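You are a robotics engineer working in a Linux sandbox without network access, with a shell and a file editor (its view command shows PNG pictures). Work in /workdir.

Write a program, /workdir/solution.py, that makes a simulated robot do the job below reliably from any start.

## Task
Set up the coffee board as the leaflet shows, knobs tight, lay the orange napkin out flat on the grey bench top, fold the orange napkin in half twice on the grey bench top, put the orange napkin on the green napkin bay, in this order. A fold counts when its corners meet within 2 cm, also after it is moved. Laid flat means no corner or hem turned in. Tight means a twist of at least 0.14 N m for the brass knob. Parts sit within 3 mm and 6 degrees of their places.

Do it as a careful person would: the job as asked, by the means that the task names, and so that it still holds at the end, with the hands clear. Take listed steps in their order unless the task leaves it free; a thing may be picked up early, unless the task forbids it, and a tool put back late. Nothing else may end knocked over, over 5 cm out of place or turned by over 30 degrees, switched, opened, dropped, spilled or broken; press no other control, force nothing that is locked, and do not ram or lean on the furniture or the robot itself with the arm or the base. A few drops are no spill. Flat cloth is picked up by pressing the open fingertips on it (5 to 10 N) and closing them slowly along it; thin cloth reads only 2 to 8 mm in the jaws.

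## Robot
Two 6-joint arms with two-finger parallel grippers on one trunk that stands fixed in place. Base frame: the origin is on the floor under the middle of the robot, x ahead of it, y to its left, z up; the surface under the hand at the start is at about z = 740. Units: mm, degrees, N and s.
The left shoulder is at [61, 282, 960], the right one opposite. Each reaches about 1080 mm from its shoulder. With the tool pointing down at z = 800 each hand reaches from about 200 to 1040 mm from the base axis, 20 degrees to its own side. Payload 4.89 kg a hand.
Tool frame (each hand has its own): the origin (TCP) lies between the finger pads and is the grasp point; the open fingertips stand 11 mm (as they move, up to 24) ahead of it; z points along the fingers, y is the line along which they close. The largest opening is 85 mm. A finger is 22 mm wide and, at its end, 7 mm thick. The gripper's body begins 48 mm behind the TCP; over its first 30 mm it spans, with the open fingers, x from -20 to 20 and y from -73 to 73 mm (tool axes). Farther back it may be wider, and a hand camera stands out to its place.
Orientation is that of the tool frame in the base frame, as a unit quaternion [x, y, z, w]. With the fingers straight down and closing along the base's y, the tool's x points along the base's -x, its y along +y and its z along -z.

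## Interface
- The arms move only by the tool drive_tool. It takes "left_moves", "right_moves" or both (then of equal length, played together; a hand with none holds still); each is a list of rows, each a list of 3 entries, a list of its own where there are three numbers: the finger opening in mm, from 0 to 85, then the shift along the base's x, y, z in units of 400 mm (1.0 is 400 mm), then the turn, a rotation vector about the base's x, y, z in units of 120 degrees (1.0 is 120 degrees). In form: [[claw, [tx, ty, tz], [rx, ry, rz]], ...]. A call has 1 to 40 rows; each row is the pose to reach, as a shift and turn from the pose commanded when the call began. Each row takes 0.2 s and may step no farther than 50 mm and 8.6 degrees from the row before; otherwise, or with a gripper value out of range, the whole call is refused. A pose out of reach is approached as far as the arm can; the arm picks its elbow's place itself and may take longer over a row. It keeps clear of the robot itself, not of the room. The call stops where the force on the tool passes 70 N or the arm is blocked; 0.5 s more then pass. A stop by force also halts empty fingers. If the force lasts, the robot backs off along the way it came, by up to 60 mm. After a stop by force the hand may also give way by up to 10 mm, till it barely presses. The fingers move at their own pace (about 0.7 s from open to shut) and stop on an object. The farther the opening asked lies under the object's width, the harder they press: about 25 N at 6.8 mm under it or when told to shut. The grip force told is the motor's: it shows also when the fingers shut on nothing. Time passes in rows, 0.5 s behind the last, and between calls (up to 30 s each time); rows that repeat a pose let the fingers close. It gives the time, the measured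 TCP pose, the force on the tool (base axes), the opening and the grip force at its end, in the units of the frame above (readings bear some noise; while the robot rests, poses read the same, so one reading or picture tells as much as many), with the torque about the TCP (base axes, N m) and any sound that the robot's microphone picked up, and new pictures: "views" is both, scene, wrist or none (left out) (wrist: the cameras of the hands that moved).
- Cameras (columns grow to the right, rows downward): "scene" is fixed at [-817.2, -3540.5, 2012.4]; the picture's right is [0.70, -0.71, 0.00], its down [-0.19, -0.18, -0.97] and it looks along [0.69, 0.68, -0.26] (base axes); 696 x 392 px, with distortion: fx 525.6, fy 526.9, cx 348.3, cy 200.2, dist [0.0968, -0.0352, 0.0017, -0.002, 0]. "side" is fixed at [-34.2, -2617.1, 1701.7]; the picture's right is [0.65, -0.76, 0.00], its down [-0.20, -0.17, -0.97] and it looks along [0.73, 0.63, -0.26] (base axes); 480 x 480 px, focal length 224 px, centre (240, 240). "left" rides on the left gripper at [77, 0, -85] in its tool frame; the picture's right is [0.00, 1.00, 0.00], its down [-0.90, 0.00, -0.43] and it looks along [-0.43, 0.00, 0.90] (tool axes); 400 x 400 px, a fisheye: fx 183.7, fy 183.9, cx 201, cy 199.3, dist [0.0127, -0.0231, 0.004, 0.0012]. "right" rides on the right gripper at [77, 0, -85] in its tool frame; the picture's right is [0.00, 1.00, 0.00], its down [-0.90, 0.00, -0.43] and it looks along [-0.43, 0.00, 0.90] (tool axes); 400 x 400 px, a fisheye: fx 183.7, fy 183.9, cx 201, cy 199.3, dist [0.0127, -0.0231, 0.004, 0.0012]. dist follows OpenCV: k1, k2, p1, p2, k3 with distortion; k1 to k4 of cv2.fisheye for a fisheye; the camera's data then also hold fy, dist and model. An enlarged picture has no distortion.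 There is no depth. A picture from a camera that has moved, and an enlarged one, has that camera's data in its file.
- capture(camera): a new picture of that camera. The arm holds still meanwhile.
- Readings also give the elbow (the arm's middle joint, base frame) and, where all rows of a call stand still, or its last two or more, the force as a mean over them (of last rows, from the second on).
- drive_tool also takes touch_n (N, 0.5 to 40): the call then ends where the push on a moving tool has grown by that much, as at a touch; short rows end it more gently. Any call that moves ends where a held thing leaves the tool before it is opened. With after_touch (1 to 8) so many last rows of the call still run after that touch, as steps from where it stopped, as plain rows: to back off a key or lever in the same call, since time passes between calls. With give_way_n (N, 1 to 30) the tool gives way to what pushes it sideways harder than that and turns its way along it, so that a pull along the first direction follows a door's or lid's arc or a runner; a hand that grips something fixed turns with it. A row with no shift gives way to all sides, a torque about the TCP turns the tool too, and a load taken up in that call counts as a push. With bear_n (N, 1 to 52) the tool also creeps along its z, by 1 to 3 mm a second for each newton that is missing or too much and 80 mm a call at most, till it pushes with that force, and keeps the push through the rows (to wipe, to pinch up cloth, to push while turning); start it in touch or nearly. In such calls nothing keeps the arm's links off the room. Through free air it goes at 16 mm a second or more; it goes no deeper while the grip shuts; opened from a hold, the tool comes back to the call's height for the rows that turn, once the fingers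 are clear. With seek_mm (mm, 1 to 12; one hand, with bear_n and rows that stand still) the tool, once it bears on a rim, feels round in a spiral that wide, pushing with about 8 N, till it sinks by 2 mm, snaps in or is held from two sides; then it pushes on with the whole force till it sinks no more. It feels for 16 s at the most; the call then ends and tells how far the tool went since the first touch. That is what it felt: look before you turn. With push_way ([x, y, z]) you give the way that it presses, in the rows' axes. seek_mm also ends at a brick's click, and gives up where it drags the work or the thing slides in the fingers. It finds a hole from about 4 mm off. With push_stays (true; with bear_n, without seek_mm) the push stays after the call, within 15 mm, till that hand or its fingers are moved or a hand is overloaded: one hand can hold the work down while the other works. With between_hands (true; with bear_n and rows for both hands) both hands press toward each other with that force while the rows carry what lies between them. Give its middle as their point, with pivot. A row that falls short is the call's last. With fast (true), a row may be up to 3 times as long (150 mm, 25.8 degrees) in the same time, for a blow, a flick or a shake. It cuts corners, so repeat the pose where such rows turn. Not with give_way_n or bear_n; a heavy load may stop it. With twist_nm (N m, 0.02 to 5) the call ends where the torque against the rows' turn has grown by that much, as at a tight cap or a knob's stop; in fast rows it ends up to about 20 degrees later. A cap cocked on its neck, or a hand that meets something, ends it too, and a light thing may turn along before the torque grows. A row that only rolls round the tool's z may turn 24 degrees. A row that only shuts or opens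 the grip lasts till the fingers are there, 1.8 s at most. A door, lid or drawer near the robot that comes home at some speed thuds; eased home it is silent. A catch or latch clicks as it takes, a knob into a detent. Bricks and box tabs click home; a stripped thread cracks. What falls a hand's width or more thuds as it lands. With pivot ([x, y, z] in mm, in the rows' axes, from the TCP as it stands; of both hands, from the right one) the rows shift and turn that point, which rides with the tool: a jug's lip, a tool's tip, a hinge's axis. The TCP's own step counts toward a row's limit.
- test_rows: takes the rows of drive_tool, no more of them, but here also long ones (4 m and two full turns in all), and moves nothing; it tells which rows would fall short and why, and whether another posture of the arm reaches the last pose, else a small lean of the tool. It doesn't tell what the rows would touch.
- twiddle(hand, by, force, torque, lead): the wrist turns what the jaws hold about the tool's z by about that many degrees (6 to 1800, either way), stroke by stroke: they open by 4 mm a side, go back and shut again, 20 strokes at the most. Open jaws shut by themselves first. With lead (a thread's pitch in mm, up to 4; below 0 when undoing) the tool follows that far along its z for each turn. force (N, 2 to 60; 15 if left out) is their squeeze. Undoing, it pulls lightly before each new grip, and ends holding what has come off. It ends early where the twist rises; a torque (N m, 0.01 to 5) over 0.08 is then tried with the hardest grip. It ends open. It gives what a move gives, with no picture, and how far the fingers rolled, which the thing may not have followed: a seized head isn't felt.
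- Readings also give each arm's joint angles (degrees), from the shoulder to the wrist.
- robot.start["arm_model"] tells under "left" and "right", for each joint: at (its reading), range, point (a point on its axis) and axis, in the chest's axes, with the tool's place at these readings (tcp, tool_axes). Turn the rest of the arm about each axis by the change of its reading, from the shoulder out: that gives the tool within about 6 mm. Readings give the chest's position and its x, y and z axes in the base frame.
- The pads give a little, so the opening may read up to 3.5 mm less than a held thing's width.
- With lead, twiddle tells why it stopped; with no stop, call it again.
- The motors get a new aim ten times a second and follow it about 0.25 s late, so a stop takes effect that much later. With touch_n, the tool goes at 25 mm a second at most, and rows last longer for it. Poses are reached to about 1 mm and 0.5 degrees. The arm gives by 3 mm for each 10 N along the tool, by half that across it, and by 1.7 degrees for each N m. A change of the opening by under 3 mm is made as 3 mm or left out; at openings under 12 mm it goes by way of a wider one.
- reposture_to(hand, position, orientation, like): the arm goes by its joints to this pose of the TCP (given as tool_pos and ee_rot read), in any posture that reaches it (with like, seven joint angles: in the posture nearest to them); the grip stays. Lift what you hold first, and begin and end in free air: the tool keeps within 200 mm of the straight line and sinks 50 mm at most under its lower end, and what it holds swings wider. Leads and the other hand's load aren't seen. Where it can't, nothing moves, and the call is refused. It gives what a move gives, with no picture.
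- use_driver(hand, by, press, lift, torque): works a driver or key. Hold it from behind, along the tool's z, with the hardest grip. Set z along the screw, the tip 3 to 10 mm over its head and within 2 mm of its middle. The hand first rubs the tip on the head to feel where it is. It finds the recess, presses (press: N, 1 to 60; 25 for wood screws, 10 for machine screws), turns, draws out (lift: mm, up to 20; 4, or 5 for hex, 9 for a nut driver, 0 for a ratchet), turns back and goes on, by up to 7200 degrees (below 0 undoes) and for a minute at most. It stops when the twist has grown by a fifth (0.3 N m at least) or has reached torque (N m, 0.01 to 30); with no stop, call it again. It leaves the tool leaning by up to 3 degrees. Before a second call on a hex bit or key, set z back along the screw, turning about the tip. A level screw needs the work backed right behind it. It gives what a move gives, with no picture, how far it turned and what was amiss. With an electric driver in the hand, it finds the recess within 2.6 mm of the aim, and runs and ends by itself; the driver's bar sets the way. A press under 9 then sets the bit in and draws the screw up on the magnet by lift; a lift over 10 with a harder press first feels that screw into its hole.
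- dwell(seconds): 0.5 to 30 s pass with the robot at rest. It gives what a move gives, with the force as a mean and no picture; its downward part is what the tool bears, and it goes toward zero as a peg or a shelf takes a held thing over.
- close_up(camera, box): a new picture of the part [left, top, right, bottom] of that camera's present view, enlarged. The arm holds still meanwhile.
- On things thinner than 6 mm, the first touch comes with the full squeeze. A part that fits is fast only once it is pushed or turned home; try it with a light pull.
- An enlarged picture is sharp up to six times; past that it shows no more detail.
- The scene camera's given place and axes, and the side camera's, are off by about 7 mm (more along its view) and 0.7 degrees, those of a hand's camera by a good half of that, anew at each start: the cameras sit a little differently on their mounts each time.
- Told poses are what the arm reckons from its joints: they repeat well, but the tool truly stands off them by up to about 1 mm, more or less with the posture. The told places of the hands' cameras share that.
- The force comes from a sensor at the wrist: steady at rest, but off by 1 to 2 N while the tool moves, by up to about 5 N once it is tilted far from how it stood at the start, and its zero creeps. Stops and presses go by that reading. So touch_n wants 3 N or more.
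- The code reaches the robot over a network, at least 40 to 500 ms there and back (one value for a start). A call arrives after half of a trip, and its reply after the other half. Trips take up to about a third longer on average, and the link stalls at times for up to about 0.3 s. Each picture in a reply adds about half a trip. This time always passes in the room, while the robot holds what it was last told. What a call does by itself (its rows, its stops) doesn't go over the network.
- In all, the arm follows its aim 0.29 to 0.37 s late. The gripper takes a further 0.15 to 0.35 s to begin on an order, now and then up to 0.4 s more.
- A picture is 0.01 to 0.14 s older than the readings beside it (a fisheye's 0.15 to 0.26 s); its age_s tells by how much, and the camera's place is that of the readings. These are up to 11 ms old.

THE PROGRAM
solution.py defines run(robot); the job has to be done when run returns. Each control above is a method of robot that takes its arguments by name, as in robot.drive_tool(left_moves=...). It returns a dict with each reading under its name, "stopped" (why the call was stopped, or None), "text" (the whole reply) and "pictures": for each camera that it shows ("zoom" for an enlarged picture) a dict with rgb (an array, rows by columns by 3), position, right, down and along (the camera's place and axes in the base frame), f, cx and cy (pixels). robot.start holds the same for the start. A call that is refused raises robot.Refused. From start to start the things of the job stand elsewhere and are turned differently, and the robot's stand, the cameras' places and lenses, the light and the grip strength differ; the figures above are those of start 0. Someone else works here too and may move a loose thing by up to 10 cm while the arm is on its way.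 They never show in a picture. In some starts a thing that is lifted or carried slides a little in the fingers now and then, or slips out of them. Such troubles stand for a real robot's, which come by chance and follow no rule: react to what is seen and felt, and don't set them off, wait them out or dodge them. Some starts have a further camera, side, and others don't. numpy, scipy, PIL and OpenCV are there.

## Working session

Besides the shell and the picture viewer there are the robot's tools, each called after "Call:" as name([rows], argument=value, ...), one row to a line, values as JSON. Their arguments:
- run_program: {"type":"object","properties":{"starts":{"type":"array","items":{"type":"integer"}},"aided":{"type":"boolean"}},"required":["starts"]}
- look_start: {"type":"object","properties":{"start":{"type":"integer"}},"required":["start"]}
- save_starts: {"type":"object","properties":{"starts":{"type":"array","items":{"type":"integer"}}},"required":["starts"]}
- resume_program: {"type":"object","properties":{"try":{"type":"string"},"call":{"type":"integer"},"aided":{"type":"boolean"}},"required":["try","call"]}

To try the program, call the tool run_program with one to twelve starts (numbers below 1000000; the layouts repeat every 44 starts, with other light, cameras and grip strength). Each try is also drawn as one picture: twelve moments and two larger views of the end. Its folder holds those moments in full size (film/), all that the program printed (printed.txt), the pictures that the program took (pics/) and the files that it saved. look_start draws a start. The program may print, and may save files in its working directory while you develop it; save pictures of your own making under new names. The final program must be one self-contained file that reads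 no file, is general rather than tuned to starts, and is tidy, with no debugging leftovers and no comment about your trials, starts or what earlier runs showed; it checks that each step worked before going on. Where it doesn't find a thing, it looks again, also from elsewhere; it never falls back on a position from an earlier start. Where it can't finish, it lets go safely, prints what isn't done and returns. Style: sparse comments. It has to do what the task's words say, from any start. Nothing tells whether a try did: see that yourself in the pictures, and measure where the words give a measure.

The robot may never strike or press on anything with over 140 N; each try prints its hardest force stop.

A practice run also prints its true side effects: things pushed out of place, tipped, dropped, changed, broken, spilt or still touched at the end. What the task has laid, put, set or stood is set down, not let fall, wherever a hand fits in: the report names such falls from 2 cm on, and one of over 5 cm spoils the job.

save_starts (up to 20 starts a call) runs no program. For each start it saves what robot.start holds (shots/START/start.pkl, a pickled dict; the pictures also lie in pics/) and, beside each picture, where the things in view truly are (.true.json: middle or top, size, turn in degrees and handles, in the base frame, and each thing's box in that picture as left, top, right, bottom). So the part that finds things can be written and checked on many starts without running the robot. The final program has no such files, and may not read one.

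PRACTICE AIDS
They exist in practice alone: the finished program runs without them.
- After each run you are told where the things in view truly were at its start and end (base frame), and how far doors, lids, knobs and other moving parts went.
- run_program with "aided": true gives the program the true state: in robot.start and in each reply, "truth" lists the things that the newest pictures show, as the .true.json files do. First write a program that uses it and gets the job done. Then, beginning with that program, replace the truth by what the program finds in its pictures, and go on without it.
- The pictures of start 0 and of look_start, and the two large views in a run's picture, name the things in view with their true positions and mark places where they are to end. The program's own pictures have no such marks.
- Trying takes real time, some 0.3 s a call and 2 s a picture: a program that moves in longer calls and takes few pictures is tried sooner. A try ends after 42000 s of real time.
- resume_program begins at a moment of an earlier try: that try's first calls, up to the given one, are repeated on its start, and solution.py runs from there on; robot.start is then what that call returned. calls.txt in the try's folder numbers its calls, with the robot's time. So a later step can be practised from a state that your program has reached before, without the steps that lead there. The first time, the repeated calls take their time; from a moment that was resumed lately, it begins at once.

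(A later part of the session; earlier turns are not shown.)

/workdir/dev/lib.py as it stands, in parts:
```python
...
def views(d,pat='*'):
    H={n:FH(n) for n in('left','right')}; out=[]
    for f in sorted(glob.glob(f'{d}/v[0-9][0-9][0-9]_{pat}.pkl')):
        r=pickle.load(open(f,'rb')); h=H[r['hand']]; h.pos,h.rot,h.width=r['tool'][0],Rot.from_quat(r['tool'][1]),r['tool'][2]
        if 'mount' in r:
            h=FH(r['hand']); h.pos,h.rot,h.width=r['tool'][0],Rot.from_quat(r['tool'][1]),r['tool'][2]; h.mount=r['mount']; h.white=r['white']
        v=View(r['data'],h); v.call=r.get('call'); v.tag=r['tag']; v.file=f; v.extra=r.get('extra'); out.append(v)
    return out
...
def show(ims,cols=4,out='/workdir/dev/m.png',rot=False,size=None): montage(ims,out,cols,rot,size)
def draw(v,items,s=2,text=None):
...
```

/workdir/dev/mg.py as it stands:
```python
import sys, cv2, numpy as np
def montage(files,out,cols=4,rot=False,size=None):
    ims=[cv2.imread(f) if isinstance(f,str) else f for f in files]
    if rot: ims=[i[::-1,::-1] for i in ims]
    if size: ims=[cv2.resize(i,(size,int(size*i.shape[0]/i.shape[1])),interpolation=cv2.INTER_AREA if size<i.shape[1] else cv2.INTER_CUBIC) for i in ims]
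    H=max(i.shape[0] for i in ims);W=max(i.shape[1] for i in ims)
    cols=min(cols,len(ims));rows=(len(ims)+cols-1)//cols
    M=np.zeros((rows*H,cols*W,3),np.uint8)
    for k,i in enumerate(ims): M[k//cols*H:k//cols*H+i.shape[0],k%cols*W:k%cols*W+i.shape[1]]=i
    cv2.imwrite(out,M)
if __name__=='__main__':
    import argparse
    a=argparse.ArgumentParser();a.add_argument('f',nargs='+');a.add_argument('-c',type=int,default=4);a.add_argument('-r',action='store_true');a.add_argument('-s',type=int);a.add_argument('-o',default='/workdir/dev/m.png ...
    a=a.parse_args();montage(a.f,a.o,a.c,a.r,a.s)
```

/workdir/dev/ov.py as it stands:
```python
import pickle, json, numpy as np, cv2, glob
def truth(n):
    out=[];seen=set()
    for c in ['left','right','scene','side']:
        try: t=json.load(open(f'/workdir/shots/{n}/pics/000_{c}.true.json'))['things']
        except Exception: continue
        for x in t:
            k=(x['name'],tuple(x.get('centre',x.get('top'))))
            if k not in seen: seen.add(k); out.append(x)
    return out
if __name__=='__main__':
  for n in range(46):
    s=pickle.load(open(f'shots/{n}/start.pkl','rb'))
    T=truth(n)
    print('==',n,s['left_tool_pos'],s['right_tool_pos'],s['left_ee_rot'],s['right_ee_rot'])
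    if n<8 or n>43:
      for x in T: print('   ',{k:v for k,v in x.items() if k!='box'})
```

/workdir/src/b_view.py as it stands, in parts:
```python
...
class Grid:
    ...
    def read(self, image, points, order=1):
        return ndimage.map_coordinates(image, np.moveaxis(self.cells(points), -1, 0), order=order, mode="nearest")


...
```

Call:
run_program(starts=[28,29,31,34,36,37,39,41], aided=true)

```text
start 28: the program ran to its end; ended at 569 s after 305 calls; force stops 0; side effects: none; picture: runs/061_start28/film.png
truly, at the start (base frame, mm): coffee board middle [717.0, 329.0, 753.0], turned -89.0 degrees; stand bridge middle [742.0, 47.0, 745.0], turned -90.0 degrees; coffee dripper middle [500.0, 269.0, 771.0], turned -85.0 degrees; stand post middle [701.0, -101.0, 811.0], turned -85.0 degrees; stand post middle [706.0, -157.0, 811.0], turned -85.0 degrees; mesh filter middle [508.0, 368.0, 762.0], turned -87.0 degrees; enamel mug middle [507.0, 490.0, 770.0], turned -89.0 degrees; sugar pot middle [598.0, 584.0, 760.0], turned 23.0 degrees; milk pot middle [552.0, 145.0, 767.0], turned -64.0 degrees; small water glass middle [463.0, 63.0, 771.0], turned -132.0 degrees; sugar pot lid middle [509.0, 654.0, 752.0], turned 160.0 degrees; brass knob middle [873.0, -166.0, 748.0], turned -151.0 degrees; brass knob middle [756.0, -276.0, 748.0], turned -86.0 degrees; orange napkin middle [570.0, -62.0, 758.0], its own corners [[668.0, 21.0, 741.0], [655.0, -30.0, 742.0], [460.0, -106.0, 741.0], [473.0, -28.0, 741.0]], 28% lying open; grey bench top top [780.0, 150.0, 740.0], turned -90.0 degrees; green napkin bay top [716.0, 427.0, 748.0], turned -89.0 degrees
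truly, at the end (base frame, mm): coffee board middle [717.0, 328.0, 753.0], turned -89.0 degrees; stand bridge middle [742.0, 47.0, 745.0], turned -90.0 degrees; coffee dripper middle [711.0, 660.0, 771.0], turned -40.0 degrees; stand post middle [766.0, 294.0, 813.0], turned -89.0 degrees; stand post middle [494.0, -210.0, 747.0], turned 55.0 degrees; mesh filter middle [508.0, 368.0, 762.0], turned -87.0 degrees; enamel mug middle [507.0, 490.0, 770.0], turned -89.0 degrees; sugar pot middle [620.0, 660.0, 760.0], turned 24.0 degrees; milk pot middle [531.0, 221.0, 767.0], turned 27.0 degrees; small water glass middle [463.0, 63.0, 771.0], turned -132.0 degrees; sugar pot lid middle [509.0, 654.0, 752.0], turned 160.0 degrees; brass knob middle [773.0, -98.0, 748.0], turned -126.0 degrees; brass knob middle [877.0, -290.0, 748.0], turned -71.0 degrees; orange napkin middle [570.0, -62.0, 758.0], its own corners [[668.0, 21.0, 741.0], [655.0, -30.0, 742.0], [460.0, -106.0, 741.0], [473.0, -28.0, 741.0]], 27% lying open; grey bench top top [780.0, 150.0, 740.0], turned -90.0 degrees; green napkin bay top [716.0, 426.0, 748.0], turned -89.0 degrees

start 29: the program ran to its end; ended at 620 s after 368 calls; force stops 0; side effects: cof dripper broken; picture: runs/061_start29/film.png
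truly, at the start (base frame, mm): coffee board middle [702.0, 349.0, 753.0], turned -89.0 degrees; stand bridge middle [741.0, -9.0, 745.0], turned -87.0 degrees; coffee dripper middle [535.0, 274.0, 771.0], turned -93.0 degrees; stand post middle [865.0, -134.0, 811.0], turned -120.0 degrees; stand post middle [837.0, -183.0, 811.0], turned -120.0 degrees; mesh filter middle [539.0, 372.0, 762.0], turned -83.0 degrees; enamel mug middle [465.0, 476.0, 770.0], turned -17.0 degrees; sugar pot middle [655.0, 628.0, 760.0], turned -67.0 degrees; milk pot middle [510.0, 138.0, 767.0], turned -172.0 degrees; small water glass middle [589.0, 104.0, 771.0], turned 97.0 degrees; sugar pot lid middle [576.0, 647.0, 752.0], turned 43.0 degrees; brass knob middle [669.0, -205.0, 748.0], turned 49.0 degrees; brass knob middle [952.0, 13.0, 748.0], turned 174.0 degrees; orange napkin middle [576.0, -95.0, 757.0], its own corners [[661.0, 1.0, 741.0], [658.0, -54.0, 741.0], [486.0, -174.0, 741.0], [561.0, -94.0, 763.0]], 30% lying open; grey bench top top [780.0, 150.0, 740.0], turned -90.0 degrees; green napkin bay top [701.0, 447.0, 748.0], turned -89.0 degrees
truly, at the end (base frame, mm): coffee board middle [702.0, 349.0, 753.0], turned -90.0 degrees; stand bridge middle [741.0, -9.0, 745.0], turned -87.0 degrees; coffee dripper middle [-6033.0, -3430.0, -59984.0], turned 51.0 degrees; stand post middle [750.0, 315.0, 813.0], turned -180.0 degrees; stand post middle [768.0, -242.0, 747.0], turned 96.0 degrees; mesh filter middle [571.0, 435.0, 761.0], turned -120.0 degrees; enamel mug middle [465.0, 476.0, 770.0], turned -17.0 degrees; sugar pot middle [681.0, 613.0, 760.0], turned -63.0 degrees; milk pot middle [510.0, 138.0, 767.0], turned -172.0 degrees; small water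 glass middle [589.0, 104.0, 771.0], turned 97.0 degrees; brass knob middle [669.0, -205.0, 748.0], turned 49.0 degrees; brass knob middle [968.0, 70.0, 751.0], turned 43.0 degrees; orange napkin middle [576.0, -95.0, 757.0], its own corners [[661.0, 1.0, 741.0], [658.0, -54.0, 741.0], [486.0, -174.0, 741.0], [561.0, -94.0, 763.0]], 30% lying open; grey bench top top [780.0, 150.0, 740.0], turned -90.0 degrees; green napkin bay top [701.0, 447.0, 748.0], turned -90.0 degrees; leaflet middle [966.0, 321.0, 873.0], turned -85.0 degrees

start 31: the program ran to its end; ended at 526 s after 315 calls; force stops 0; side effects: none; picture: runs/061_start31/film.png
truly, at the start (base frame, mm): coffee board middle [695.0, 392.0, 753.0], turned -92.0 degrees; stand bridge middle [764.0, 85.0, 745.0], turned -80.0 degrees; coffee dripper middle [500.0, 316.0, 771.0], turned -9.0 degrees; stand post middle [881.0, 72.0, 811.0], turned -75.0 degrees; stand post middle [896.0, 18.0, 811.0], turned -75.0 degrees; mesh filter middle [520.0, 425.0, 762.0], turned -90.0 degrees; enamel mug middle [486.0, 519.0, 770.0], turned -96.0 degrees; sugar pot middle [451.0, 639.0, 760.0], turned 113.0 degrees; milk pot middle [467.0, 220.0, 767.0], turned -78.0 degrees; small water glass middle [541.0, 123.0, 771.0], turned -169.0 degrees; sugar pot lid middle [575.0, 737.0, 752.0], turned -42.0 degrees; brass knob middle [757.0, -144.0, 748.0], turned -88.0 degrees; orange napkin middle [611.0, -23.0, 753.0], its own corners [[698.0, 76.0, 741.0], [699.0, 11.0, 741.0], [503.0, -94.0, 741.0], [579.0, -13.0, 762.0]], 31% lying open; grey bench top top [780.0, 200.0, 740.0], turned -90.0 degrees; green napkin bay top [698.0, 490.0, 748.0], turned -92.0 degrees
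truly, at the end (base frame, mm): coffee board middle [695.0, 392.0, 753.0], turned -92.0 degrees; stand bridge middle [762.0, 85.0, 745.0], turned -79.0 degrees; coffee dripper middle [520.0, 395.0, 772.0], turned -38.0 degrees; stand post middle [881.0, 71.0, 811.0], turned -75.0 degrees; stand post middle [823.0, 90.0, 747.0], turned 4.0 degrees; mesh filter middle [485.0, 448.0, 761.0], turned -98.0 degrees; enamel mug middle [486.0, 519.0, 770.0], turned -96.0 degrees; sugar pot middle [479.0, 629.0, 760.0], turned 107.0 degrees; milk pot middle [467.0, 220.0, 767.0], turned -78.0 degrees; small water glass middle [573.0, 121.0, 771.0], turned -92.0 degrees; sugar pot lid middle [575.0, 737.0, 752.0], turned -42.0 degrees; brass knob middle [757.0, -144.0, 748.0], turned -88.0 degrees; brass knob middle [969.0, 18.0, 748.0], turned 94.0 degrees; orange napkin middle [611.0, -23.0, 753.0], its own corners [[698.0, 76.0, 741.0], [699.0, 11.0, 741.0], [503.0, -94.0, 741.0], [579.0, -13.0, 762.0]], 31% lying open; grey bench top top [780.0, 200.0, 740.0], turned -90.0 degrees; green napkin bay top [699.0, 490.0, 748.0], turned -92.0 degrees

start 34: the program ran to its end; ended at 591 s after 343 calls; force stops 0; side effects: none; picture: runs/061_start34/film.png
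truly, at the start (base frame, mm): coffee board middle [690.0, 350.0, 753.0], turned -92.0 degrees; stand bridge middle [756.0, 14.0, 745.0], turned -64.0 degrees; coffee dripper middle [512.0, 205.0, 771.0], turned -98.0 degrees; stand post middle [903.0, -43.0, 811.0], turned -116.0 degrees; stand post middle [878.0, -94.0, 811.0], turned -116.0 degrees; mesh filter middle [501.0, 375.0, 762.0], turned -28.0 degrees; enamel mug middle [710.0, 672.0, 770.0], turned 129.0 degrees; sugar pot middle [487.0, 485.0, 760.0], turned 163.0 degrees; milk pot middle [619.0, 108.0, 767.0], turned -13.0 degrees; small water glass middle [499.0, 104.0, 771.0], turned -134.0 degrees; sugar pot lid middle [542.0, 728.0, 752.0], turned 93.0 degrees; brass knob middle [875.0, -194.0, 748.0], turned 154.0 degrees; brass knob middle [755.0, -241.0, 748.0], turned 88.0 degrees; orange napkin middle [602.0, -32.0, 752.0], its own corners [[685.0, 72.0, 741.0], [678.0, -5.0, 741.0], [496.0, -99.0, 748.0], [587.0, -19.0, 765.0]], 29% lying open; grey bench top top [780.0, 150.0, 740.0], turned -90.0 degrees; green napkin bay top [694.0, 448.0, 748.0], turned -92.0 degrees
truly, at the end (base frame, mm): coffee board middle [689.0, 350.0, 753.0], turned -92.0 degrees; stand bridge middle [756.0, 14.0, 745.0], turned -64.0 degrees; coffee dripper middle [521.0, 210.0, 771.0], turned -95.0 degrees; stand post middle [654.0, -272.0, 811.0], turned -117.0 degrees; stand post middle [736.0, 313.0, 813.0], turned 177.0 degrees; mesh filter middle [501.0, 375.0, 762.0], turned -28.0 degrees; enamel mug middle [710.0, 672.0, 770.0], turned 129.0 degrees; sugar pot middle [512.0, 501.0, 760.0], turned 87.0 degrees; milk pot middle [631.0, 101.0, 767.0], turned -62.0 degrees; small water glass middle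 [499.0, 104.0, 771.0], turned -134.0 degrees; sugar pot lid middle [542.0, 728.0, 752.0], turned 93.0 degrees; brass knob middle [873.0, -279.0, 748.0], turned 81.0 degrees; brass knob middle [755.0, -241.0, 748.0], turned 88.0 degrees; orange napkin middle [604.0, -39.0, 749.0], its own corners [[688.0, 63.0, 741.0], [680.0, -9.0, 741.0], [496.0, -97.0, 748.0], [593.0, -24.0, 755.0]], 30% lying open; grey bench top top [780.0, 150.0, 740.0], turned -90.0 degrees; green napkin bay top [694.0, 448.0, 748.0], turned -92.0 degrees

start 36: the program ran to its end; ended at 1292 s after 806 calls; force stops 0; side effects: none; picture: runs/061_start36/film.png
truly, at the start (base frame, mm): coffee board middle [763.0, 410.0, 753.0], turned -89.0 degrees; stand bridge middle [807.0, 79.0, 745.0], turned 78.0 degrees; coffee dripper middle [521.0, 276.0, 771.0], turned 72.0 degrees; stand post middle [730.0, -39.0, 811.0], turned -88.0 degrees; stand post middle [732.0, -95.0, 811.0], turned -88.0 degrees; mesh filter middle [562.0, 378.0, 762.0], turned -93.0 degrees; enamel mug middle [595.0, 523.0, 770.0], turned -80.0 degrees; sugar pot middle [567.0, 747.0, 760.0], turned -131.0 degrees; milk pot middle [523.0, 107.0, 767.0], turned -158.0 degrees; small water glass middle [621.0, 248.0, 771.0], turned -99.0 degrees; sugar pot lid middle [522.0, 667.0, 752.0], turned -23.0 degrees; brass knob middle [605.0, -137.0, 748.0], turned -154.0 degrees; brass knob middle [723.0, -238.0, 748.0], turned 74.0 degrees; orange napkin middle [640.0, 12.0, 754.0], its own corners [[731.0, 116.0, 743.0], [729.0, 46.0, 741.0], [527.0, -45.0, 750.0], [628.0, 31.0, 783.0]], 31% lying open; grey bench top top [830.0, 200.0, 740.0], turned -90.0 degrees; green napkin bay top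 [762.0, 508.0, 748.0], turned -89.0 degrees
truly, at the end (base frame, mm): coffee board middle [761.0, 410.0, 753.0], turned -90.0 degrees; stand bridge middle [807.0, 79.0, 745.0], turned 78.0 degrees; coffee dripper middle [581.0, 360.0, 771.0], turned -40.0 degrees; stand post middle [730.0, -38.0, 811.0], turned -88.0 degrees; stand post middle [810.0, 376.0, 813.0], turned -89.0 degrees; mesh filter middle [701.0, 740.0, 762.0], turned 147.0 degrees; enamel mug middle [578.0, 469.0, 770.0], turned -11.0 degrees; sugar pot middle [571.0, 733.0, 760.0], turned -136.0 degrees; milk pot middle [581.0, 161.0, 767.0], turned -176.0 degrees; small water glass middle [621.0, 248.0, 771.0], turned -100.0 degrees; sugar pot lid middle [522.0, 667.0, 752.0], turned -23.0 degrees; brass knob middle [605.0, -137.0, 748.0], turned -154.0 degrees; brass knob middle [723.0, -238.0, 748.0], turned 74.0 degrees; orange napkin middle [639.0, 12.0, 753.0], its own corners [[731.0, 115.0, 743.0], [730.0, 46.0, 741.0], [526.0, -46.0, 752.0], [632.0, 26.0, 780.0]], 31% lying open; grey bench top top [830.0, 200.0, 740.0], turned -90.0 degrees; green napkin bay top [761.0, 508.0, 748.0], turned -90.0 degrees

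start 37: the program ran to its end; ended at 517 s after 318 calls; force stops 0; side effects: none; picture: runs/061_start37/film.png
truly, at the start (base frame, mm): coffee board middle [750.0, 401.0, 753.0], turned -87.0 degrees; stand bridge middle [844.0, 113.0, 745.0], turned -94.0 degrees; coffee dripper middle [560.0, 374.0, 771.0], turned -83.0 degrees; stand post middle [840.0, -2.0, 811.0], turned -104.0 degrees; stand post middle [827.0, -56.0, 811.0], turned -104.0 degrees; mesh filter middle [556.0, 490.0, 762.0], turned -102.0 degrees; enamel mug middle [540.0, 609.0, 770.0], turned -97.0 degrees; sugar pot middle [586.0, 777.0, 760.0], turned 126.0 degrees; milk pot middle [586.0, 253.0, 767.0], turned 35.0 degrees; small water glass middle [531.0, 154.0, 771.0], turned -169.0 degrees; sugar pot lid middle [514.0, 693.0, 752.0], turned -26.0 degrees; brass knob middle [1020.0, -31.0, 748.0], turned 45.0 degrees; brass knob middle [631.0, -95.0, 748.0], turned -108.0 degrees; orange napkin middle [592.0, 21.0, 755.0], its own corners [[701.0, 96.0, 741.0], [691.0, 30.0, 741.0], [493.0, -3.0, 741.0], [573.0, 29.0, 759.0]], 29% lying open; grey bench top top [830.0, 250.0, 740.0], turned -90.0 degrees; green napkin bay top [746.0, 498.0, 748.0], turned -87.0 degrees
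truly, at the end (base frame, mm): coffee board middle [750.0, 401.0, 753.0], turned -87.0 degrees; stand bridge middle [844.0, 113.0, 745.0], turned -94.0 degrees; coffee dripper middle [581.0, 360.0, 771.0], turned -57.0 degrees; stand post middle [843.0, 12.0, 811.0], turned -104.0 degrees; stand post middle [760.0, -56.0, 747.0], turned -28.0 degrees; mesh filter middle [496.0, 461.0, 758.0], turned 34.0 degrees; enamel mug middle [577.0, 583.0, 770.0], turned -78.0 degrees; sugar pot middle [586.0, 777.0, 760.0], turned 126.0 degrees; milk pot middle [589.0, 240.0, 767.0], turned 28.0 degrees; small water glass middle [563.0, 159.0, 771.0], turned -162.0 degrees; sugar pot lid middle [514.0, 693.0, 752.0], turned -26.0 degrees; brass knob middle [1020.0, -31.0, 748.0], turned 45.0 degrees; brass knob middle [749.0, -76.0, 751.0], turned -165.0 degrees; orange napkin middle [590.0, 20.0, 753.0], its own corners [[701.0, 96.0, 741.0], [691.0, 30.0, 741.0], [493.0, -3.0, 741.0], [560.0, 12.0, 748.0]], 30% lying open; grey bench top top [830.0, 250.0, 740.0], turned -90.0 degrees; green napkin bay top [746.0, 498.0, 748.0], turned -87.0 degrees

start 39: the program ran to its end; ended at 514 s after 256 calls; force stops 0; side effects: none; picture: runs/061_start39/film.png
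truly, at the start (base frame, mm): coffee board middle [708.0, 427.0, 753.0], turned -90.0 degrees; stand bridge middle [797.0, 20.0, 745.0], turned -108.0 degrees; coffee dripper middle [535.0, 325.0, 771.0], turned 72.0 degrees; stand post middle [672.0, -66.0, 811.0], turned -105.0 degrees; stand post middle [658.0, -120.0, 811.0], turned -105.0 degrees; mesh filter middle [500.0, 431.0, 762.0], turned -11.0 degrees; enamel mug middle [514.0, 543.0, 770.0], turned -96.0 degrees; sugar pot middle [643.0, 696.0, 760.0], turned 5.0 degrees; milk pot middle [526.0, 189.0, 767.0], turned 5.0 degrees; small water glass middle [632.0, 156.0, 771.0], turned -40.0 degrees; sugar pot lid middle [563.0, 781.0, 752.0], turned -101.0 degrees; brass knob middle [749.0, -138.0, 748.0], turned 28.0 degrees; brass knob middle [859.0, -236.0, 748.0], turned -63.0 degrees; orange napkin middle [620.0, 7.0, 756.0], its own corners [[715.0, 91.0, 743.0], [711.0, 36.0, 744.0], [529.0, -48.0, 741.0], [516.0, 67.0, 741.0]], 34% lying open; grey bench top top [780.0, 200.0, 740.0], turned -90.0 degrees; green napkin bay top [709.0, 525.0, 748.0], turned -90.0 degrees
truly, at the end (base frame, mm): coffee board middle [708.0, 427.0, 753.0], turned -90.0 degrees; stand bridge middle [797.0, 20.0, 745.0], turned -108.0 degrees; coffee dripper middle [791.0, 741.0, 771.0], turned 13.0 degrees; stand post middle [672.0, -66.0, 811.0], turned -105.0 degrees; stand post middle [658.0, -120.0, 811.0], turned -105.0 degrees; mesh filter middle [530.0, 400.0, 762.0], turned 53.0 degrees; enamel mug middle [514.0, 543.0, 770.0], turned -96.0 degrees; sugar pot middle [652.0, 678.0, 760.0], turned 11.0 degrees; milk pot middle [591.0, 160.0, 767.0], turned -16.0 degrees; small water glass middle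 [591.0, -221.0, 771.0], turned -100.0 degrees; sugar pot lid middle [563.0, 781.0, 752.0], turned -101.0 degrees; brass knob middle [831.0, -120.0, 748.0], turned 97.0 degrees; brass knob middle [801.0, -194.0, 748.0], turned -32.0 degrees; orange napkin middle [620.0, 7.0, 756.0], its own corners [[715.0, 91.0, 743.0], [711.0, 36.0, 744.0], [529.0, -48.0, 741.0], [516.0, 67.0, 741.0]], 34% lying open; grey bench top top [780.0, 200.0, 740.0], turned -90.0 degrees; green napkin bay top [709.0, 525.0, 748.0], turned -90.0 degrees

start 41: the program ran to its end; ended at 435 s after 198 calls; force stops 0; side effects: cof holder on the floor; cof post0 on the floor; cof post1 on the floor; picture: runs/061_start41/film.png
truly, at the start (base frame, mm): coffee board middle [704.0, 417.0, 753.0], turned -95.0 degrees; stand bridge middle [927.0, 9.0, 745.0], turned 135.0 degrees; coffee dripper middle [521.0, 376.0, 771.0], turned -92.0 degrees; stand post middle [726.0, 54.0, 811.0], turned -83.0 degrees; stand post middle [733.0, -2.0, 811.0], turned -83.0 degrees; mesh filter middle [510.0, 502.0, 762.0], turned 93.0 degrees; enamel mug middle [497.0, 612.0, 770.0], turned -91.0 degrees; sugar pot middle [627.0, 770.0, 760.0], turned -141.0 degrees; milk pot middle [534.0, 194.0, 767.0], turned -28.0 degrees; small water glass middle [521.0, 287.0, 771.0], turned 77.0 degrees; sugar pot lid middle [503.0, 770.0, 752.0], turned 102.0 degrees; brass knob middle [746.0, -114.0, 748.0], turned 136.0 degrees; brass knob middle [798.0, -8.0, 748.0], turned -112.0 degrees; orange napkin middle [602.0, 67.0, 756.0], its own corners [[685.0, 170.0, 741.0], [694.0, 106.0, 741.0], [497.0, -4.0, 749.0], [581.0, 95.0, 773.0]], 31% lying open; grey bench top top [780.0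, 250.0, 740.0], turned -90.0 degrees; green napkin bay top [712.0, 515.0, 748.0], turned -95.0 degrees
truly, at the end (base frame, mm):
```

```bash
cd /workdir; for d in runs/061_start*; do echo == $d; grep -E '^(DROP|RESULT|route|make room| found| trouble|relocated)' $d/log.txt | cut -c1-135 | sed 's/  */ /g'; done
```

```text
== runs/061_start28
DROP milk pot 66 102.0
 found milk pot [540.32 241.4 760.24] 90 50 [([540.0, 241.0, 761.0], 90)]
make room dripper
relocated dripper [711.11 659.02 740. ] 44.32 for [711.5 660. 740. ] 0.0 from [499.53 269.6 740. ] 0.0
route milk pot left [ 50.38 -37.82] [15.76 52. ] [531.5 220. 740. ] 0
RESULT milk pot 2 [531.48 220.07 740. ] ([531.0, 221.0, 767.0], 0) 174.9
 found sugar pot [619.47 659.89 760. ] 0 0 [([620.0, 660.0, 760.0], 0)]
DROP knob 124 203.5
 found knob [ 875.83 -289.79 748.19] 6 163 [([873.0, -166.0, 748.0], 0), ([877.0, -290.0, 748.0], 0)]
RESULT knob 0 [ 875.83 -289.79 740. ] ([877.0, -290.0, 748.0], 0) 225.9
DROP knob 145 243.5
 found knob [ 722.06 -169.44 757.57] 93 96 [([781.0, -52.0, 751.0], 86), ([877.0, -290.0, 748.0], 0)]
make room post
relocated post [ 571.76 -220.3 740. ] -175.39 for [ 572. -220. 740.] 94.65 from [ 705.17 -157.16 746. ] 94.52
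make room post holder
relocated post holder [ 911.93 -179.94 740. ] 94.39 for [ 912. -180. 740.] 94.86 from [ 703.06 -129.08 740. ] 94.78
route knob right [ 80.76 -48.28] [45.76 45. ] [ 732. -180. 740.] 0
 found knob [780.64 -51.79 750.31] 86 -162 [([781.0, -52.0, 751.0], 86), ([877.0, -290.0, 748.0], 0)]
route knob left [18. 48.05] [ 75.76 -38. ] [ 771.5 -100. 740. ] 0
RESULT knob 4 [771.52 -99.74 740. ] ([773.0, -98.0, 748.0], 0) 468.1
DROP post 261 488.7
 found post [ 908.1 -152.63 810.98] 1 -4 [([910.0, -152.0, 811.0], 0), ([494.0, -210.0, 747.0], 90)]
route post right [6.59 0. ] [0.76 0. ] relay [ 631. -200. 740.] 0
route post left [0.8 0. ] [0.76 0. ] [765.46 294.26 748. ] 0
RESULT post installed
== runs/061_start29
DROP sugar pot 69 114.9
 found sugar pot [680.02 612.41 760. ] 0 0 [([681.0, 613.0, 760.0], 0)]
RESULT sugar pot 0 [680.02 612.41 740. ] ([681.0, 613.0, 760.0], 0) 120.3
DROP knob 84 139.4
 found knob [967.91 70.13 749.86] 87 141 [([669.0, -205.0, 748.0], 0), ([968.0, 70.0, 751.0], 86)]
make room leaflet
RESULT EXC knob or hand in scene.bot.hands}
DROP filter 107 186.0
RESULT EXC filter Lost('the filter is not to be found on the bench')
DROP dripper 166 276.9
RESULT EXC dripper Lost('the dripper is not to be found on the bench')
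DROP post 254 443.9
 found post [ 872.15 -122.32 811.09] 1 77 [([872.0, -121.0, 811.0], 0), ([768.0, -242.0, 747.0], 90)]
route post right [58.46 0. ] [0.56 0. ] relay [ 610. -260. 740.] 0
route post left [0.4 0. ] [0.56 0. ] [749.56 314.77 748. ] 0
RESULT post installed
== runs/061_start31
DROP dripper 71 120.2
RESULT EXC dripper Lost('the dripper is not to be found on the bench')
DROP glass 163 305.3
 found glass [601.85 69.32 759.33] 87 -42 [([602.0, 70.0, 760.0], 87)]
route glass left [-42.28 -42.14] [42.97 45. ] [571. 120. 740.] 0
RESULT glass 1 [571.28 119.58 740. ] ([573.0, 121.0, 771.0], 0) 360.4
DROP post 201 382.1
RESULT EXC post Lost('the post is not to be found on the bench')
 found filter [484.39 447.32 761.15] 57 150 [([485.0, 448.0, 761.0], 56)]
DROP sugar pot 310 520.4
 found sugar pot [478.88 628.46 760. ] 0 0 [([479.0, 629.0, 760.0], 0)]
RESULT sugar pot 0 [478.88 628.46 740. ] ([479.0, 629.0, 760.0], 0) 526.1
== runs/061_start34
DROP dripper 67 113.2
 found dripper [521.21 209.41 771. ] 0 0 [([521.0, 210.0, 771.0], 0)]
RESULT dripper 0 [521.21 209.41 740. ] ([521.0, 210.0, 771.0], 0) 118.4
DROP milk pot 82 136.6
 found milk pot [636.35 21.38 764.02] 81 -83 [([635.0, 22.0, 765.0], 81)]
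route milk pot left [97.49 28.58] [ 42.76 -52. ] [631.5 100. 740. ] 0
RESULT milk pot 1 [632.06 100.63 740. ] ([631.0, 101.0, 767.0], 0) 227.6
DROP knob 138 250.2
 found knob [ 882. -128.87 750.58] 87 63 [([881.0, -129.0, 751.0], 86), ([755.0, -241.0, 748.0], 0)]
make room post
relocated post [ 711.44 -119.61 740. ] -26.79 for [ 711.5 -120. 740. ] 63.48 from [880.33 -92.83 746. ] 64.7
make room post holder
relocated post holder [ 631.84 -300.52 740. ] 63.43 for [ 631.5 -300. 740. ] 63.55 from [892.36 -67.05 740. ] 64.76
route knob right [62.77 2.85] [-90. 4.] [ 871.5 -191.52 750.77] 86
route knob right [-89.74 -47.97] [12.76 38. ] [ 871.5 -200. 740. ] 0
RESULT knob 4 [ 871.5 -280.24 740. ] ([873.0, -279.0, 748.0], 0) 397.9
DROP post 236 422.4
 found post [ 644.59 -162.01 747.18] 89 -150 [([654.0, -272.0, 811.0], 0), ([644.0, -161.0, 747.0], 90)]
route post left [29.59 44.31] [ 87.76 -45. ] [737.2 313.51 748. ] 0
RESULT post installed
DROP sugar pot 315 541.5
 found sugar pot [552.78 501.31 763.08] 90 27 [([552.0, 501.0, 763.0], 90)]
route sugar pot left [ 27.44 -51.62] [-47.24 38. ] [512. 500. 740.] 0
RESULT sugar pot 1 [512.01 500.48 740. ] ([512.0, 501.0, 760.0], 0) 590.5
== runs/061_start36
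DROP dripper 87 149.8
 found dripper [600.79 363.17 771.95] 81 41 [([601.0, 363.0, 772.0], 81)]
route dripper left [ 25.83 -50.53] [ 0.76 30. ] [680. 700. 740.] 0
route dripper left [ 25.79 -50.91] [ 0.76 30. ] [680. 700. 740.] 0
 found dripper [596.66 366.39 772.27] 81 42 [([597.0, 367.0, 772.0], 81)]
route dripper left [ 27.49 -50.98] [ 0.76 30. ] [680. 700. 740.] 0
route dripper left [ 27.45 -50.94] [ 0.76 30. ] [680. 700. 740.] 0
 found dripper [596.25 361.82 771.15] 81 53 [([596.0, 362.0, 771.0], 81)]
make room filter
 found filter [544.44 407.85 761.41] 57 121 [([545.0, 408.0, 761.0], 56)]
relocated filter [700.38 740.01 740. ] -16.47 for [700. 740. 740.] 0.0 from [553.59 391.91 749.16] 111.16
route dripper left [ 52.77 -28.62] [15.76 52. ] [580. 360. 740.] 0
RESULT dripper 6 [580.49 360.03 740. ] ([581.0, 360.0, 771.0], 0) 346.3
DROP milk pot 191 364.8
 found milk pot [495.95 119.17 761.07] 90 162 [([497.0, 119.0, 761.0], 90)]
route milk pot right [-17.51 51.62] [-29.24 -38. ] [580. 160. 740.] 0
RESULT milk pot 1 [580.54 160.16 740. ] ([581.0, 161.0, 767.0], 0) 422.7
DROP sugar pot 231 444.8
 found sugar pot [570.78 732.87 760. ] 0 0 [([571.0, 733.0, 760.0], 0)]
RESULT sugar pot 0 [570.78 732.87 740. ] ([571.0, 733.0, 760.0], 0) 449.8
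DROP post 246 471.3
 found post [664.09 -79.12 743.87] 93 92 [([730.0, -38.0, 811.0], 0), ([665.0, -79.0, 747.0], 90)]
route post left [ 92.33 -41.5 ] [ 0.76 52. ] [810.15 376.03 748. ] 0
route post left [0.44 0. ] [0.52 0. ] [809.18 376.06 748. ] 0
RESULT post installed
DROP mug 780 1240.5
 found mug [713.6 464.48 777.42] 90 0 [([714.0, 456.0, 771.0], 90)]
route mug left [ -0.33 -37.99] [-44.48 52. ] [580. 480. 740.] 0
RESULT mug 1 [580.21 479.46 740. ] ([578.0, 469.0, 770.0], 0) 1291.4
== runs/061_start37
DROP glass 72 113.0
 found glass [562.19 78.57 759.91] 86 -73 [([562.0, 79.0, 760.0], 87)]
route glass left [-72.64 -48.26] [-57.28 38. ] [562. 160. 740.] 0
RESULT glass 1 [562.64 159.7 740. ] ([563.0, 159.0, 771.0], 0) 164.6
DROP post 111 187.9
RESULT EXC post Lost('the post is not to be found on the bench')
DROP dripper 203 290.0
 found dripper [589.82 297.99 771.58] 81 -76 [([590.0, 298.0, 772.0], 81)]
route dripper left [-76.44 -35.95] [-42.28 45. ] [581. 360. 740.] 0
RESULT dripper 1 [581.27 359.2 740. ] ([581.0, 360.0, 771.0], 0) 345.7
DROP knob 241 364.3
 found knob [748.87 -76.36 750. ] 90 97 [([1020.0, -31.0, 748.0], 0), ([749.0, -76.0, 751.0], 86)]
route knob right [ 96.86 -38.19] [17.72 52. ] [ 741. -100. 740.] 0
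route knob right [ 95.78 -38.27] [17.72 52. ] [ 741. -100. 740.] 0
route knob right [ 95.84 -38.36] [17.72 52. ] [ 741. -100. 740.] 0
route knob right [ 95.48 -38.37] [17.72 52. ] [ 741. -100. 740.] 0
route knob right [ 95.05 -38.4 ] [17.72 52. ] [ 741. -100. 740.] 0
route knob right [ 95.53 -38.43] [17.72 52. ] [ 741. -100. 740.] 0
route knob right [ 95.07 -38.48] [17.72 52. ] [ 741. -100. 740.] 0
RESULT knob 6 [750.08 -84.67 749.88] ([749.0, -76.0, 751.0], 86) 481.2
DROP mug 307 502.6
 found mug [587.04 585.1 770. ] 0 0 [([577.0, 583.0, 770.0], 0)]
RESULT mug 0 [587.04 585.1 740. ] ([577.0, 583.0, 770.0], 0) 516.6
== runs/061_start39
DROP knob 70 123.3
 found knob [ 800.53 -193.33 748.44] 4 -59 [([749.0, -138.0, 748.0], 0), ([801.0, -194.0, 748.0], 0)]
RESULT knob 0 [ 800.53 -193.33 740. ] ([801.0, -194.0, 748.0], 0) 167.6
DROP sugar pot 100 191.9
 found sugar pot [651.86 677. 760.15] 0 32 [([652.0, 678.0, 760.0], 0)]
RESULT sugar pot 0 [651.86 677. 740. ] ([652.0, 678.0, 760.0], 0) 216.0
DROP knob 125 244.6
 found knob [816.23 -89.91 750.76] 88 -73 [([817.0, -90.0, 751.0], 86), ([801.0, -194.0, 748.0], 0)]
route knob right [-73.48 -50. ] [74.61 38. ] [ 830.5 -120. 740. ] 0
RESULT knob 1 [ 830.47 -120.27 740. ] ([831.0, -120.0, 748.0], 0) 302.4
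DROP milk pot 161 327.7
 found milk pot [634.84 195.1 761.24] 90 -11 [([635.0, 195.0, 761.0], 90)]
make room glass
relocated glass [ 590.85 -220.11 740. ] -60.31 for [ 591. -220. 740.] 0.0 from [632.07 154.8 740. ] 0.0
route milk pot left [-25.93 -38.41] [-30.39 52. ] [591. 160. 740.] 0
RESULT milk pot 2 [591.23 159.79 740. ] ([591.0, 160.0, 767.0], 0) 416.7
DROP filter 215 435.8
 found filter [505.23 384.32 760.91] 56 -132 [([506.0, 385.0, 761.0], 56)]
make room dripper
relocated dripper [790.76 740.51 740. ] -59.89 for [790.5 740. 740. ] 0.0 from [535.42 324.84 740. ] 0.0
route filter left [48.38 41.17] [ -0.39 -15. ] [530.5 400. 740. ] 0
RESULT filter 2 [530.36 399.88 740. ] ([530.0, 400.0, 762.0], 0) 513.5
== runs/061_start41
DROP sugar pot 71 135.9
 found sugar pot [665.03 772.55 760. ] 0 0 [([665.0, 772.0, 760.0], 0)]
RESULT sugar pot 0 [665.03 772.55 740. ] ([665.0, 772.0, 760.0], 0) 142.3
DROP knob 86 166.3
 found knob [ 746.78 -113.27 747.66] 5 87 []
RESULT knob 0 [ 746.78 -113.27 740. ] ([746.0, -114.0, 748.0], 0) 255.2
DROP mug 129 277.7
 found mug [545.83 589.52 770. ] 0 0 []
RESULT mug 0 [545.83 589.52 740. ] None 284.9
 found glass [473.31 266.95 771. ] 0 0 []
DROP knob 150 320.3
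 found knob [ 749.58 -123.22 747.75] 180 -115 []
route knob right [-70.35 -46.76] [90. 47.] [ 791.5 -188.48 750.77] 86
route knob right [ 89.76 -41.05] [-19.86 45. ] [ 791.5 -180. 740. ] 0
RESULT knob 2 [ 791.98 -180.13 740. ] None 434.5
```

```bash
cd /workdir && sed -n '74,92p' runs/061_start41/trace.txt | cut -c1-200; grep -B8 -A3 'DROP knob 86' runs/061_start41/log.txt | cut -c1-160; echo; sed -n '/DROP knob 241/,/RESULT knob/p' runs/061_start37/log.txt | cut -c1-170 | head -24; sed -n '/DROP dripper/,/make room/p' runs/061_start36/log.txt | grep -E 'gripped|seen|lying|route'| cut -c1-170
```

```text
74 t=138.9 rt=142 close_up {'camera': 'left', 'box': [191, 115, 227, 151]}  
75 t=142.3 rt=144 drive_tool {} left [724.9, 773.1, 999.9] w=84.8 F=[-0.5, -0.1, -0.3]  []
76 t=142.3 rt=145 capture {'camera': 'left'} left [724.9, 773.1, 999.9] w=84.8 F=[-0.5, -0.1, -0.3]  ['taken']
77 t=149.0 rt=150 drive_tool {} left [803.3, -7.3, 814.5] w=84.8 F=[0.3, 0.2, 0.8]  []
78 t=149.0 rt=151 close_up {'camera': 'left', 'box': [175, 168, 219, 212]}  
79 t=151.7 rt=153 drive_tool {} left [803.0, -7.4, 792.7] w=35.9 F=[0.6, 0.1, 0.0]  []
80 t=153.7 rt=154 drive_tool {'touch_n': 5.0} left [803.0, -6.4, 767.6] w=35.9 F=[-0.1, 0.6, 0.5]  []
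81 t=156.1 rt=157 drive_tool {} left [803.0, -6.4, 767.7] w=21.6 F=[0.1, 0.2, 0.7]  []
82 t=157.7 rt=159 drive_tool {} left [802.8, -6.2, 795.2] w=21.6 F=[-0.4, 0.3, -0.3]  []
83 t=159.7 rt=164 drive_tool {} left [716.7, 43.3, 839.9] w=21.6 F=[1.2, -0.6, 0.3]  []
84 t=161.7 rt=171 drive_tool {} left [701.7, 89.6, 839.4] w=27.3 F=[1.4, -1.6, 1.1]  []
85 t=163.5 rt=175 drive_tool {} left [701.2, 89.2, 839.4] w=28.3 F=[1.2, -0.6, 1.0]  []
86 t=166.3 rt=183 dwell {'seconds': 2}  []
87 t=172.5 rt=195 drive_tool {} left [429.9, 649.5, 1009.3] w=30.7 F=[-0.6, -0.5, -1.3]  []
88 t=177.1 rt=201 drive_tool {} right [834.7, 1.2, 1080.9] w=85.3 F=[0.8, 0.8, 0.1]  []
89 t=177.1 rt=202 capture {'camera': 'right'} right [834.7, 1.2, 1080.9] w=85.3 F=[0.8, 0.8, 0.1]  ['taken']
90 t=177.1 rt=204 close_up {'camera': 'right', 'box': [102, 0, 307, 205]}  
91 t=177.1 rt=206 close_up {'camera': 'right', 'box': [207, 9, 239, 41]}  
92 t=185.4 rt=215 drive_tool {} right [699.2, 42.6, 927.3] w=85.3 F=[0.7, 0.0, -0.1]  []
DROP sugar pot 71 135.9
refind sugar pot
   check sugar pot [665.03 772.55 740.  ] 0.0 0.95 0.84
 found sugar pot [665.03 772.55 760.  ] 0 0 [([665.0, 772.0, 760.0], 0)]
RESULT sugar pot 0 [665.03 772.55 740.  ] ([665.0, 772.0, 760.0], 0) 142.3
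   check knob [798.37  -8.13 740.  ] 0.0 0.74 0.67
 seen knob [798.37  -8.13 740.  ] moved [-0.84  0.4   0.  ] [err [0.4, -0.1, 0.0] yaw -68.0 truetilt 0]
 gripped knob 21.6 [ 0.22  0.54 -0.47] [0.1 0.2 0.7] 37.3
DROP knob 86 166.3
refind knob
   stray [610.  48. 751.] 0.61
   stray [616. 114. 751.] 0.59

DROP knob 241 364.3
refind knob
   check knob [749.76 -79.61 740.  ] 0.0 0.55 0.83
   poses [750. -80. 748.] [(0.71, 17, 178), (0.8, 85, 98), (0.75, 168, -5)] flipped 0.69 colour 0.83
   poses [748. -76. 751.] [(0.65, 5, 103), (0.91, 90, 97), (0.62, 3, -46)] flipped 0.74 colour 0.89
 found knob [748.87 -76.36 750.  ] 90 97 [([1020.0, -31.0, 748.0], 0), ([749.0, -76.0, 751.0], 86)]
route knob right [ 96.86 -38.19] [17.72 52.  ] [ 741. -100.  740.] 0
   lying [ 0.69  0.07 -0.02] 0.85
 seen knob [750.58 -84.73 750.01] moved [ 0.69  0.07 -0.02] [err [1.6, -8.7, 14.0] yaw 80.8 truetilt 86]
 gripped knob 35.6 [ 0.6   0.23 11.02] [-0.4  4.3  5. ] 0.0
route knob right [ 95.78 -38.27] [17.72 52.  ] [ 741. -100.  740.] 0
   lying [-0.18 -0.13 -0.03] 0.86
 seen knob [750.4  -84.86 749.98] moved [-0.18 -0.13 -0.03] [err [1.4, -8.9, 14.0] yaw 80.8 truetilt 86]
 gripped knob 35.6 [ 0.37  0.52 10.63] [-0.5  4.3  4.9] 0.1
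route knob right [ 95.84 -38.36] [17.72 52.  ] [ 741. -100.  740.] 0
   lying [-0.07  0.25 -0.01] 0.82
 seen knob [750.33 -84.62 749.96] moved [-0.07  0.25 -0.01] [err [1.3, -8.6, 14.0] yaw 80.5 truetilt 86]
 gripped knob 36.0 [-0.53 -0.06 10.74] [-0.4  4.2  4.1] 0.1
route knob right [ 95.48 -38.37] [17.72 52.  ] [ 741. -100.  740.] 0
   lying [-0.1  -0.26 -0.03] 0.83
 seen knob [750.24 -84.88 749.94] moved [-0.1  -0.26 -0.03] [err [1.2, -8.9, 13.9] yaw 80.0 truetilt 86]
 gripped knob 35.6 [ 0.01  0.28 10.84] [-0.1  3.6  4.9] 0.0
route knob right [ 95.05 -38.4 ] [17.72 52.  ] [ 741. -100.  740.] 0
   lying [ 0.06 -0.18 -0.02] 0.87
route dripper left [ 25.83 -50.53] [ 0.76 30.  ] [680. 700. 740.] 0
   lying [ 0.17  0.23 -0.16] 0.77
 seen dripper [577.8  343.39 766.86] moved [ 0.17  0.23 -0.16] [err [-23.2, -19.6, 50.9] yaw 82.9 truetilt 81]
 gripped dripper 68.4 [1.01 0.32 0.17] [-0.4 -0.4 -0.9] 18.1
route dripper left [ 25.79 -50.91] [ 0.76 30.  ] [680. 700. 740.] 0
   lying [-1.76  0.94  0.04] 0.28
route dripper left [ 27.49 -50.98] [ 0.76 30.  ] [680. 700. 740.] 0
   lying [-0.15  0.25 -0.68] 0.75
 seen dripper [573.92 345.94 766.9 ] moved [-0.15  0.25 -0.68] [err [-23.1, -21.1, 48.9] yaw 85.5 truetilt 81]
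 gripped dripper 66.0 [-0.08 -0.06 -0.48] [-0.4 -0.8 -0.3] 0.0
route dripper left [ 27.45 -50.94] [ 0.76 30.  ] [680. 700. 740.] 0
   lying [ 1.29 -1.49  0.18] 0.25
```

View /workdir/runs/061_start41/film.png

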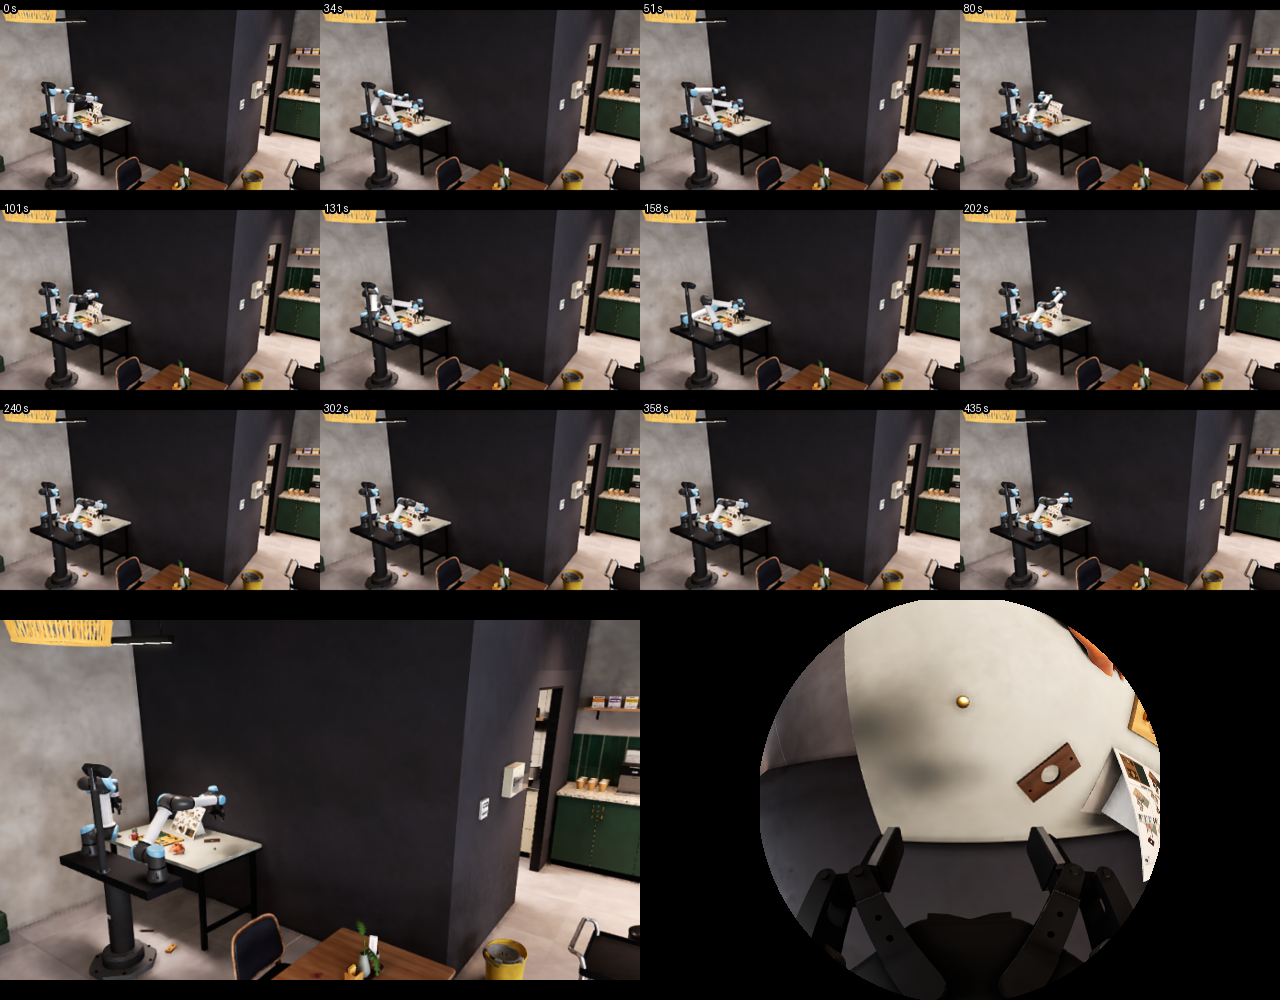

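```bash
cd /workdir && sed -n '/DROP post/,/RESULT/p' runs/061_start31/log.txt | cut -c1-150 | head -14; sed -n '/DROP post/,/RESULT/p' runs/061_start37/log.txt | cut -c1-150 | head -14;  sed -n '/DROP filter/,/RESULT/p' runs/061_start29/log.txt | cut -c1-150 | head -14; sed -n '/DROP dripper/,/RESULT/p' runs/061_start31/log.txt | cut -c1-150 | head -12
cat > dev/u7.py <<'EOF'
exec(open('/workdir/dev/lib.py').read())
ims=[]
for d,c in (('31',201),('37',111),('29',107),('31',71),('28',145),('29',254)):
    v=[v for v in views('runs/061_start'+d,'s[tc][ra]*') if v.call>c]; v=[x for x in v if x.tag=='strays' and x.call<c+8] or v
    ims.append(draw(v[0],[],1,f'{d} {v[0].call}'))
show(ims,3,size=440)
EOF
python3 dev/u7.py
```

```text
DROP post 201 382.1
refind post
   check post [900.8   18.88 746.  ] 112.6 0.16 0.0
   check post [904.97 142.33 740.  ] -32.5 0.29 0.75
   check post [877.08  -4.35 740.  ] 0.7 0.32 0.82
   check post [855.98  40.69 740.  ] 43.2 0.14 0.65
   check post [682.25  -1.45 740.  ] -0.8 0.14 0.21
   stray [674.   2. 760.] 0.3
   stray [701.  35. 805.] 0.29
   stray [698. 197. 747.] 0.43
   stray [863.   8. 805.] 0.35
   poses [674.   2. 760.] [(0.49, 6, -42), (0.39, 88, 51), (0.36, 79, -122)] flipped 0.52 colour 0.08
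   poses [701.  35. 805.] [(0.56, 3, 57), (0.31, 90, -108), (0.47, 101, 73)] flipped 0.34 colour 0.0
   poses [698. 197. 747.] [(0.2, 7, -78), (0.62, 90, 178), (0.42, 80, -177)] flipped 0.58 colour 0.0
DROP post 111 187.9
refind post
   check post [826.79 -57.57 746.  ] 75.9 0.23 0.0
   check post [802.95 174.34 740.  ] 0.5 0.15 0.35
   check post [688.49  26.35 740.  ] 32.9 0.21 0.15
   check post [689.09  27.84 740.  ] -1.1 0.12 0.25
   check post [957.46 -39.08 740.  ] -0.8 0.19 0.77
   stray [618.  47. 760.] 0.37
   stray [621.   8. 747.] 0.36
   stray [819. -49. 805.] 0.43
   stray [651.  50. 760.] 0.3
   poses [618.  47. 760.] [(0.42, 5, -72), (0.38, 91, 179), (0.5, 80, -169)] flipped 0.25 colour 0.0
   poses [621.   8. 747.] [(0.41, 2, -103), (0.48, 89, 42), (0.46, 81, 29)] flipped 0.29 colour 0.51
   poses [819. -49. 805.] [(0.43, 6, -147), (0.33, 102, -103), (0.18, 80, -72)] flipped 0.0 colour 0.0
DROP filter 107 186.0
refind filter
   check filter [588.62 386.48 740.  ] 0.0 0.15 0.51
   stray [586. 398. 761.] 0.47
   stray [751. 206. 761.] 0.24
   stray [748. 323. 761.] 0.24
   poses [586. 398. 761.] [(0.25, 9, 161), (0.27, 55, -109)] flipped 0.16 colour 0.67
   poses [751. 206. 761.] [(0.17, 14, -17), (0.62, 57, 1)] flipped 0.18 colour 0.19
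   poses [748. 323. 761.] [(0.16, 18, -19), (0.51, 57, 0)] flipped 0.15 colour 0.25
   check filter [592.7  389.88 740.  ] 0.0 0.16 0.67
   stray [589. 398. 761.] 0.54
   stray [757. 194. 762.] 0.25
   stray [739. 320. 761.] 0.25
   poses [589. 398. 761.] [(0.26, 19, 44), (0.55, 53, -138)] flipped 0.08 colour 0.5
DROP dripper 71 120.2
refind dripper
   stray [460. 261. 772.] 0.46
   stray [460. 396. 772.] 0.45
   stray [559. 378. 772.] 0.59
   stray [559. 474. 772.] 0.58
   poses [460. 261. 772.] [(0.24, 3, 144), (0.14, 83, -103), (0.19, 55, 104)] flipped 0.09 colour 1.0
   poses [460. 396. 772.] [(0.18, 12, -117), (0.3, 81, 60), (0.17, 56, -91)] flipped 0.16 colour 0.83
   poses [559. 378. 772.] [(0.26, 1, -66), (0.4, 104, -119), (0.49, 75, 61)] flipped 0.21 colour 1.0
   poses [559. 474. 772.] [(0.19, 6, -133), (0.18, 83, 17), (0.22, 37, -13)] flipped 0.07 colour 0.94
   check dripper [842.28 484.97 740.  ] 0.0 0.21 0.78
   stray [458. 408. 772.] 0.45
```

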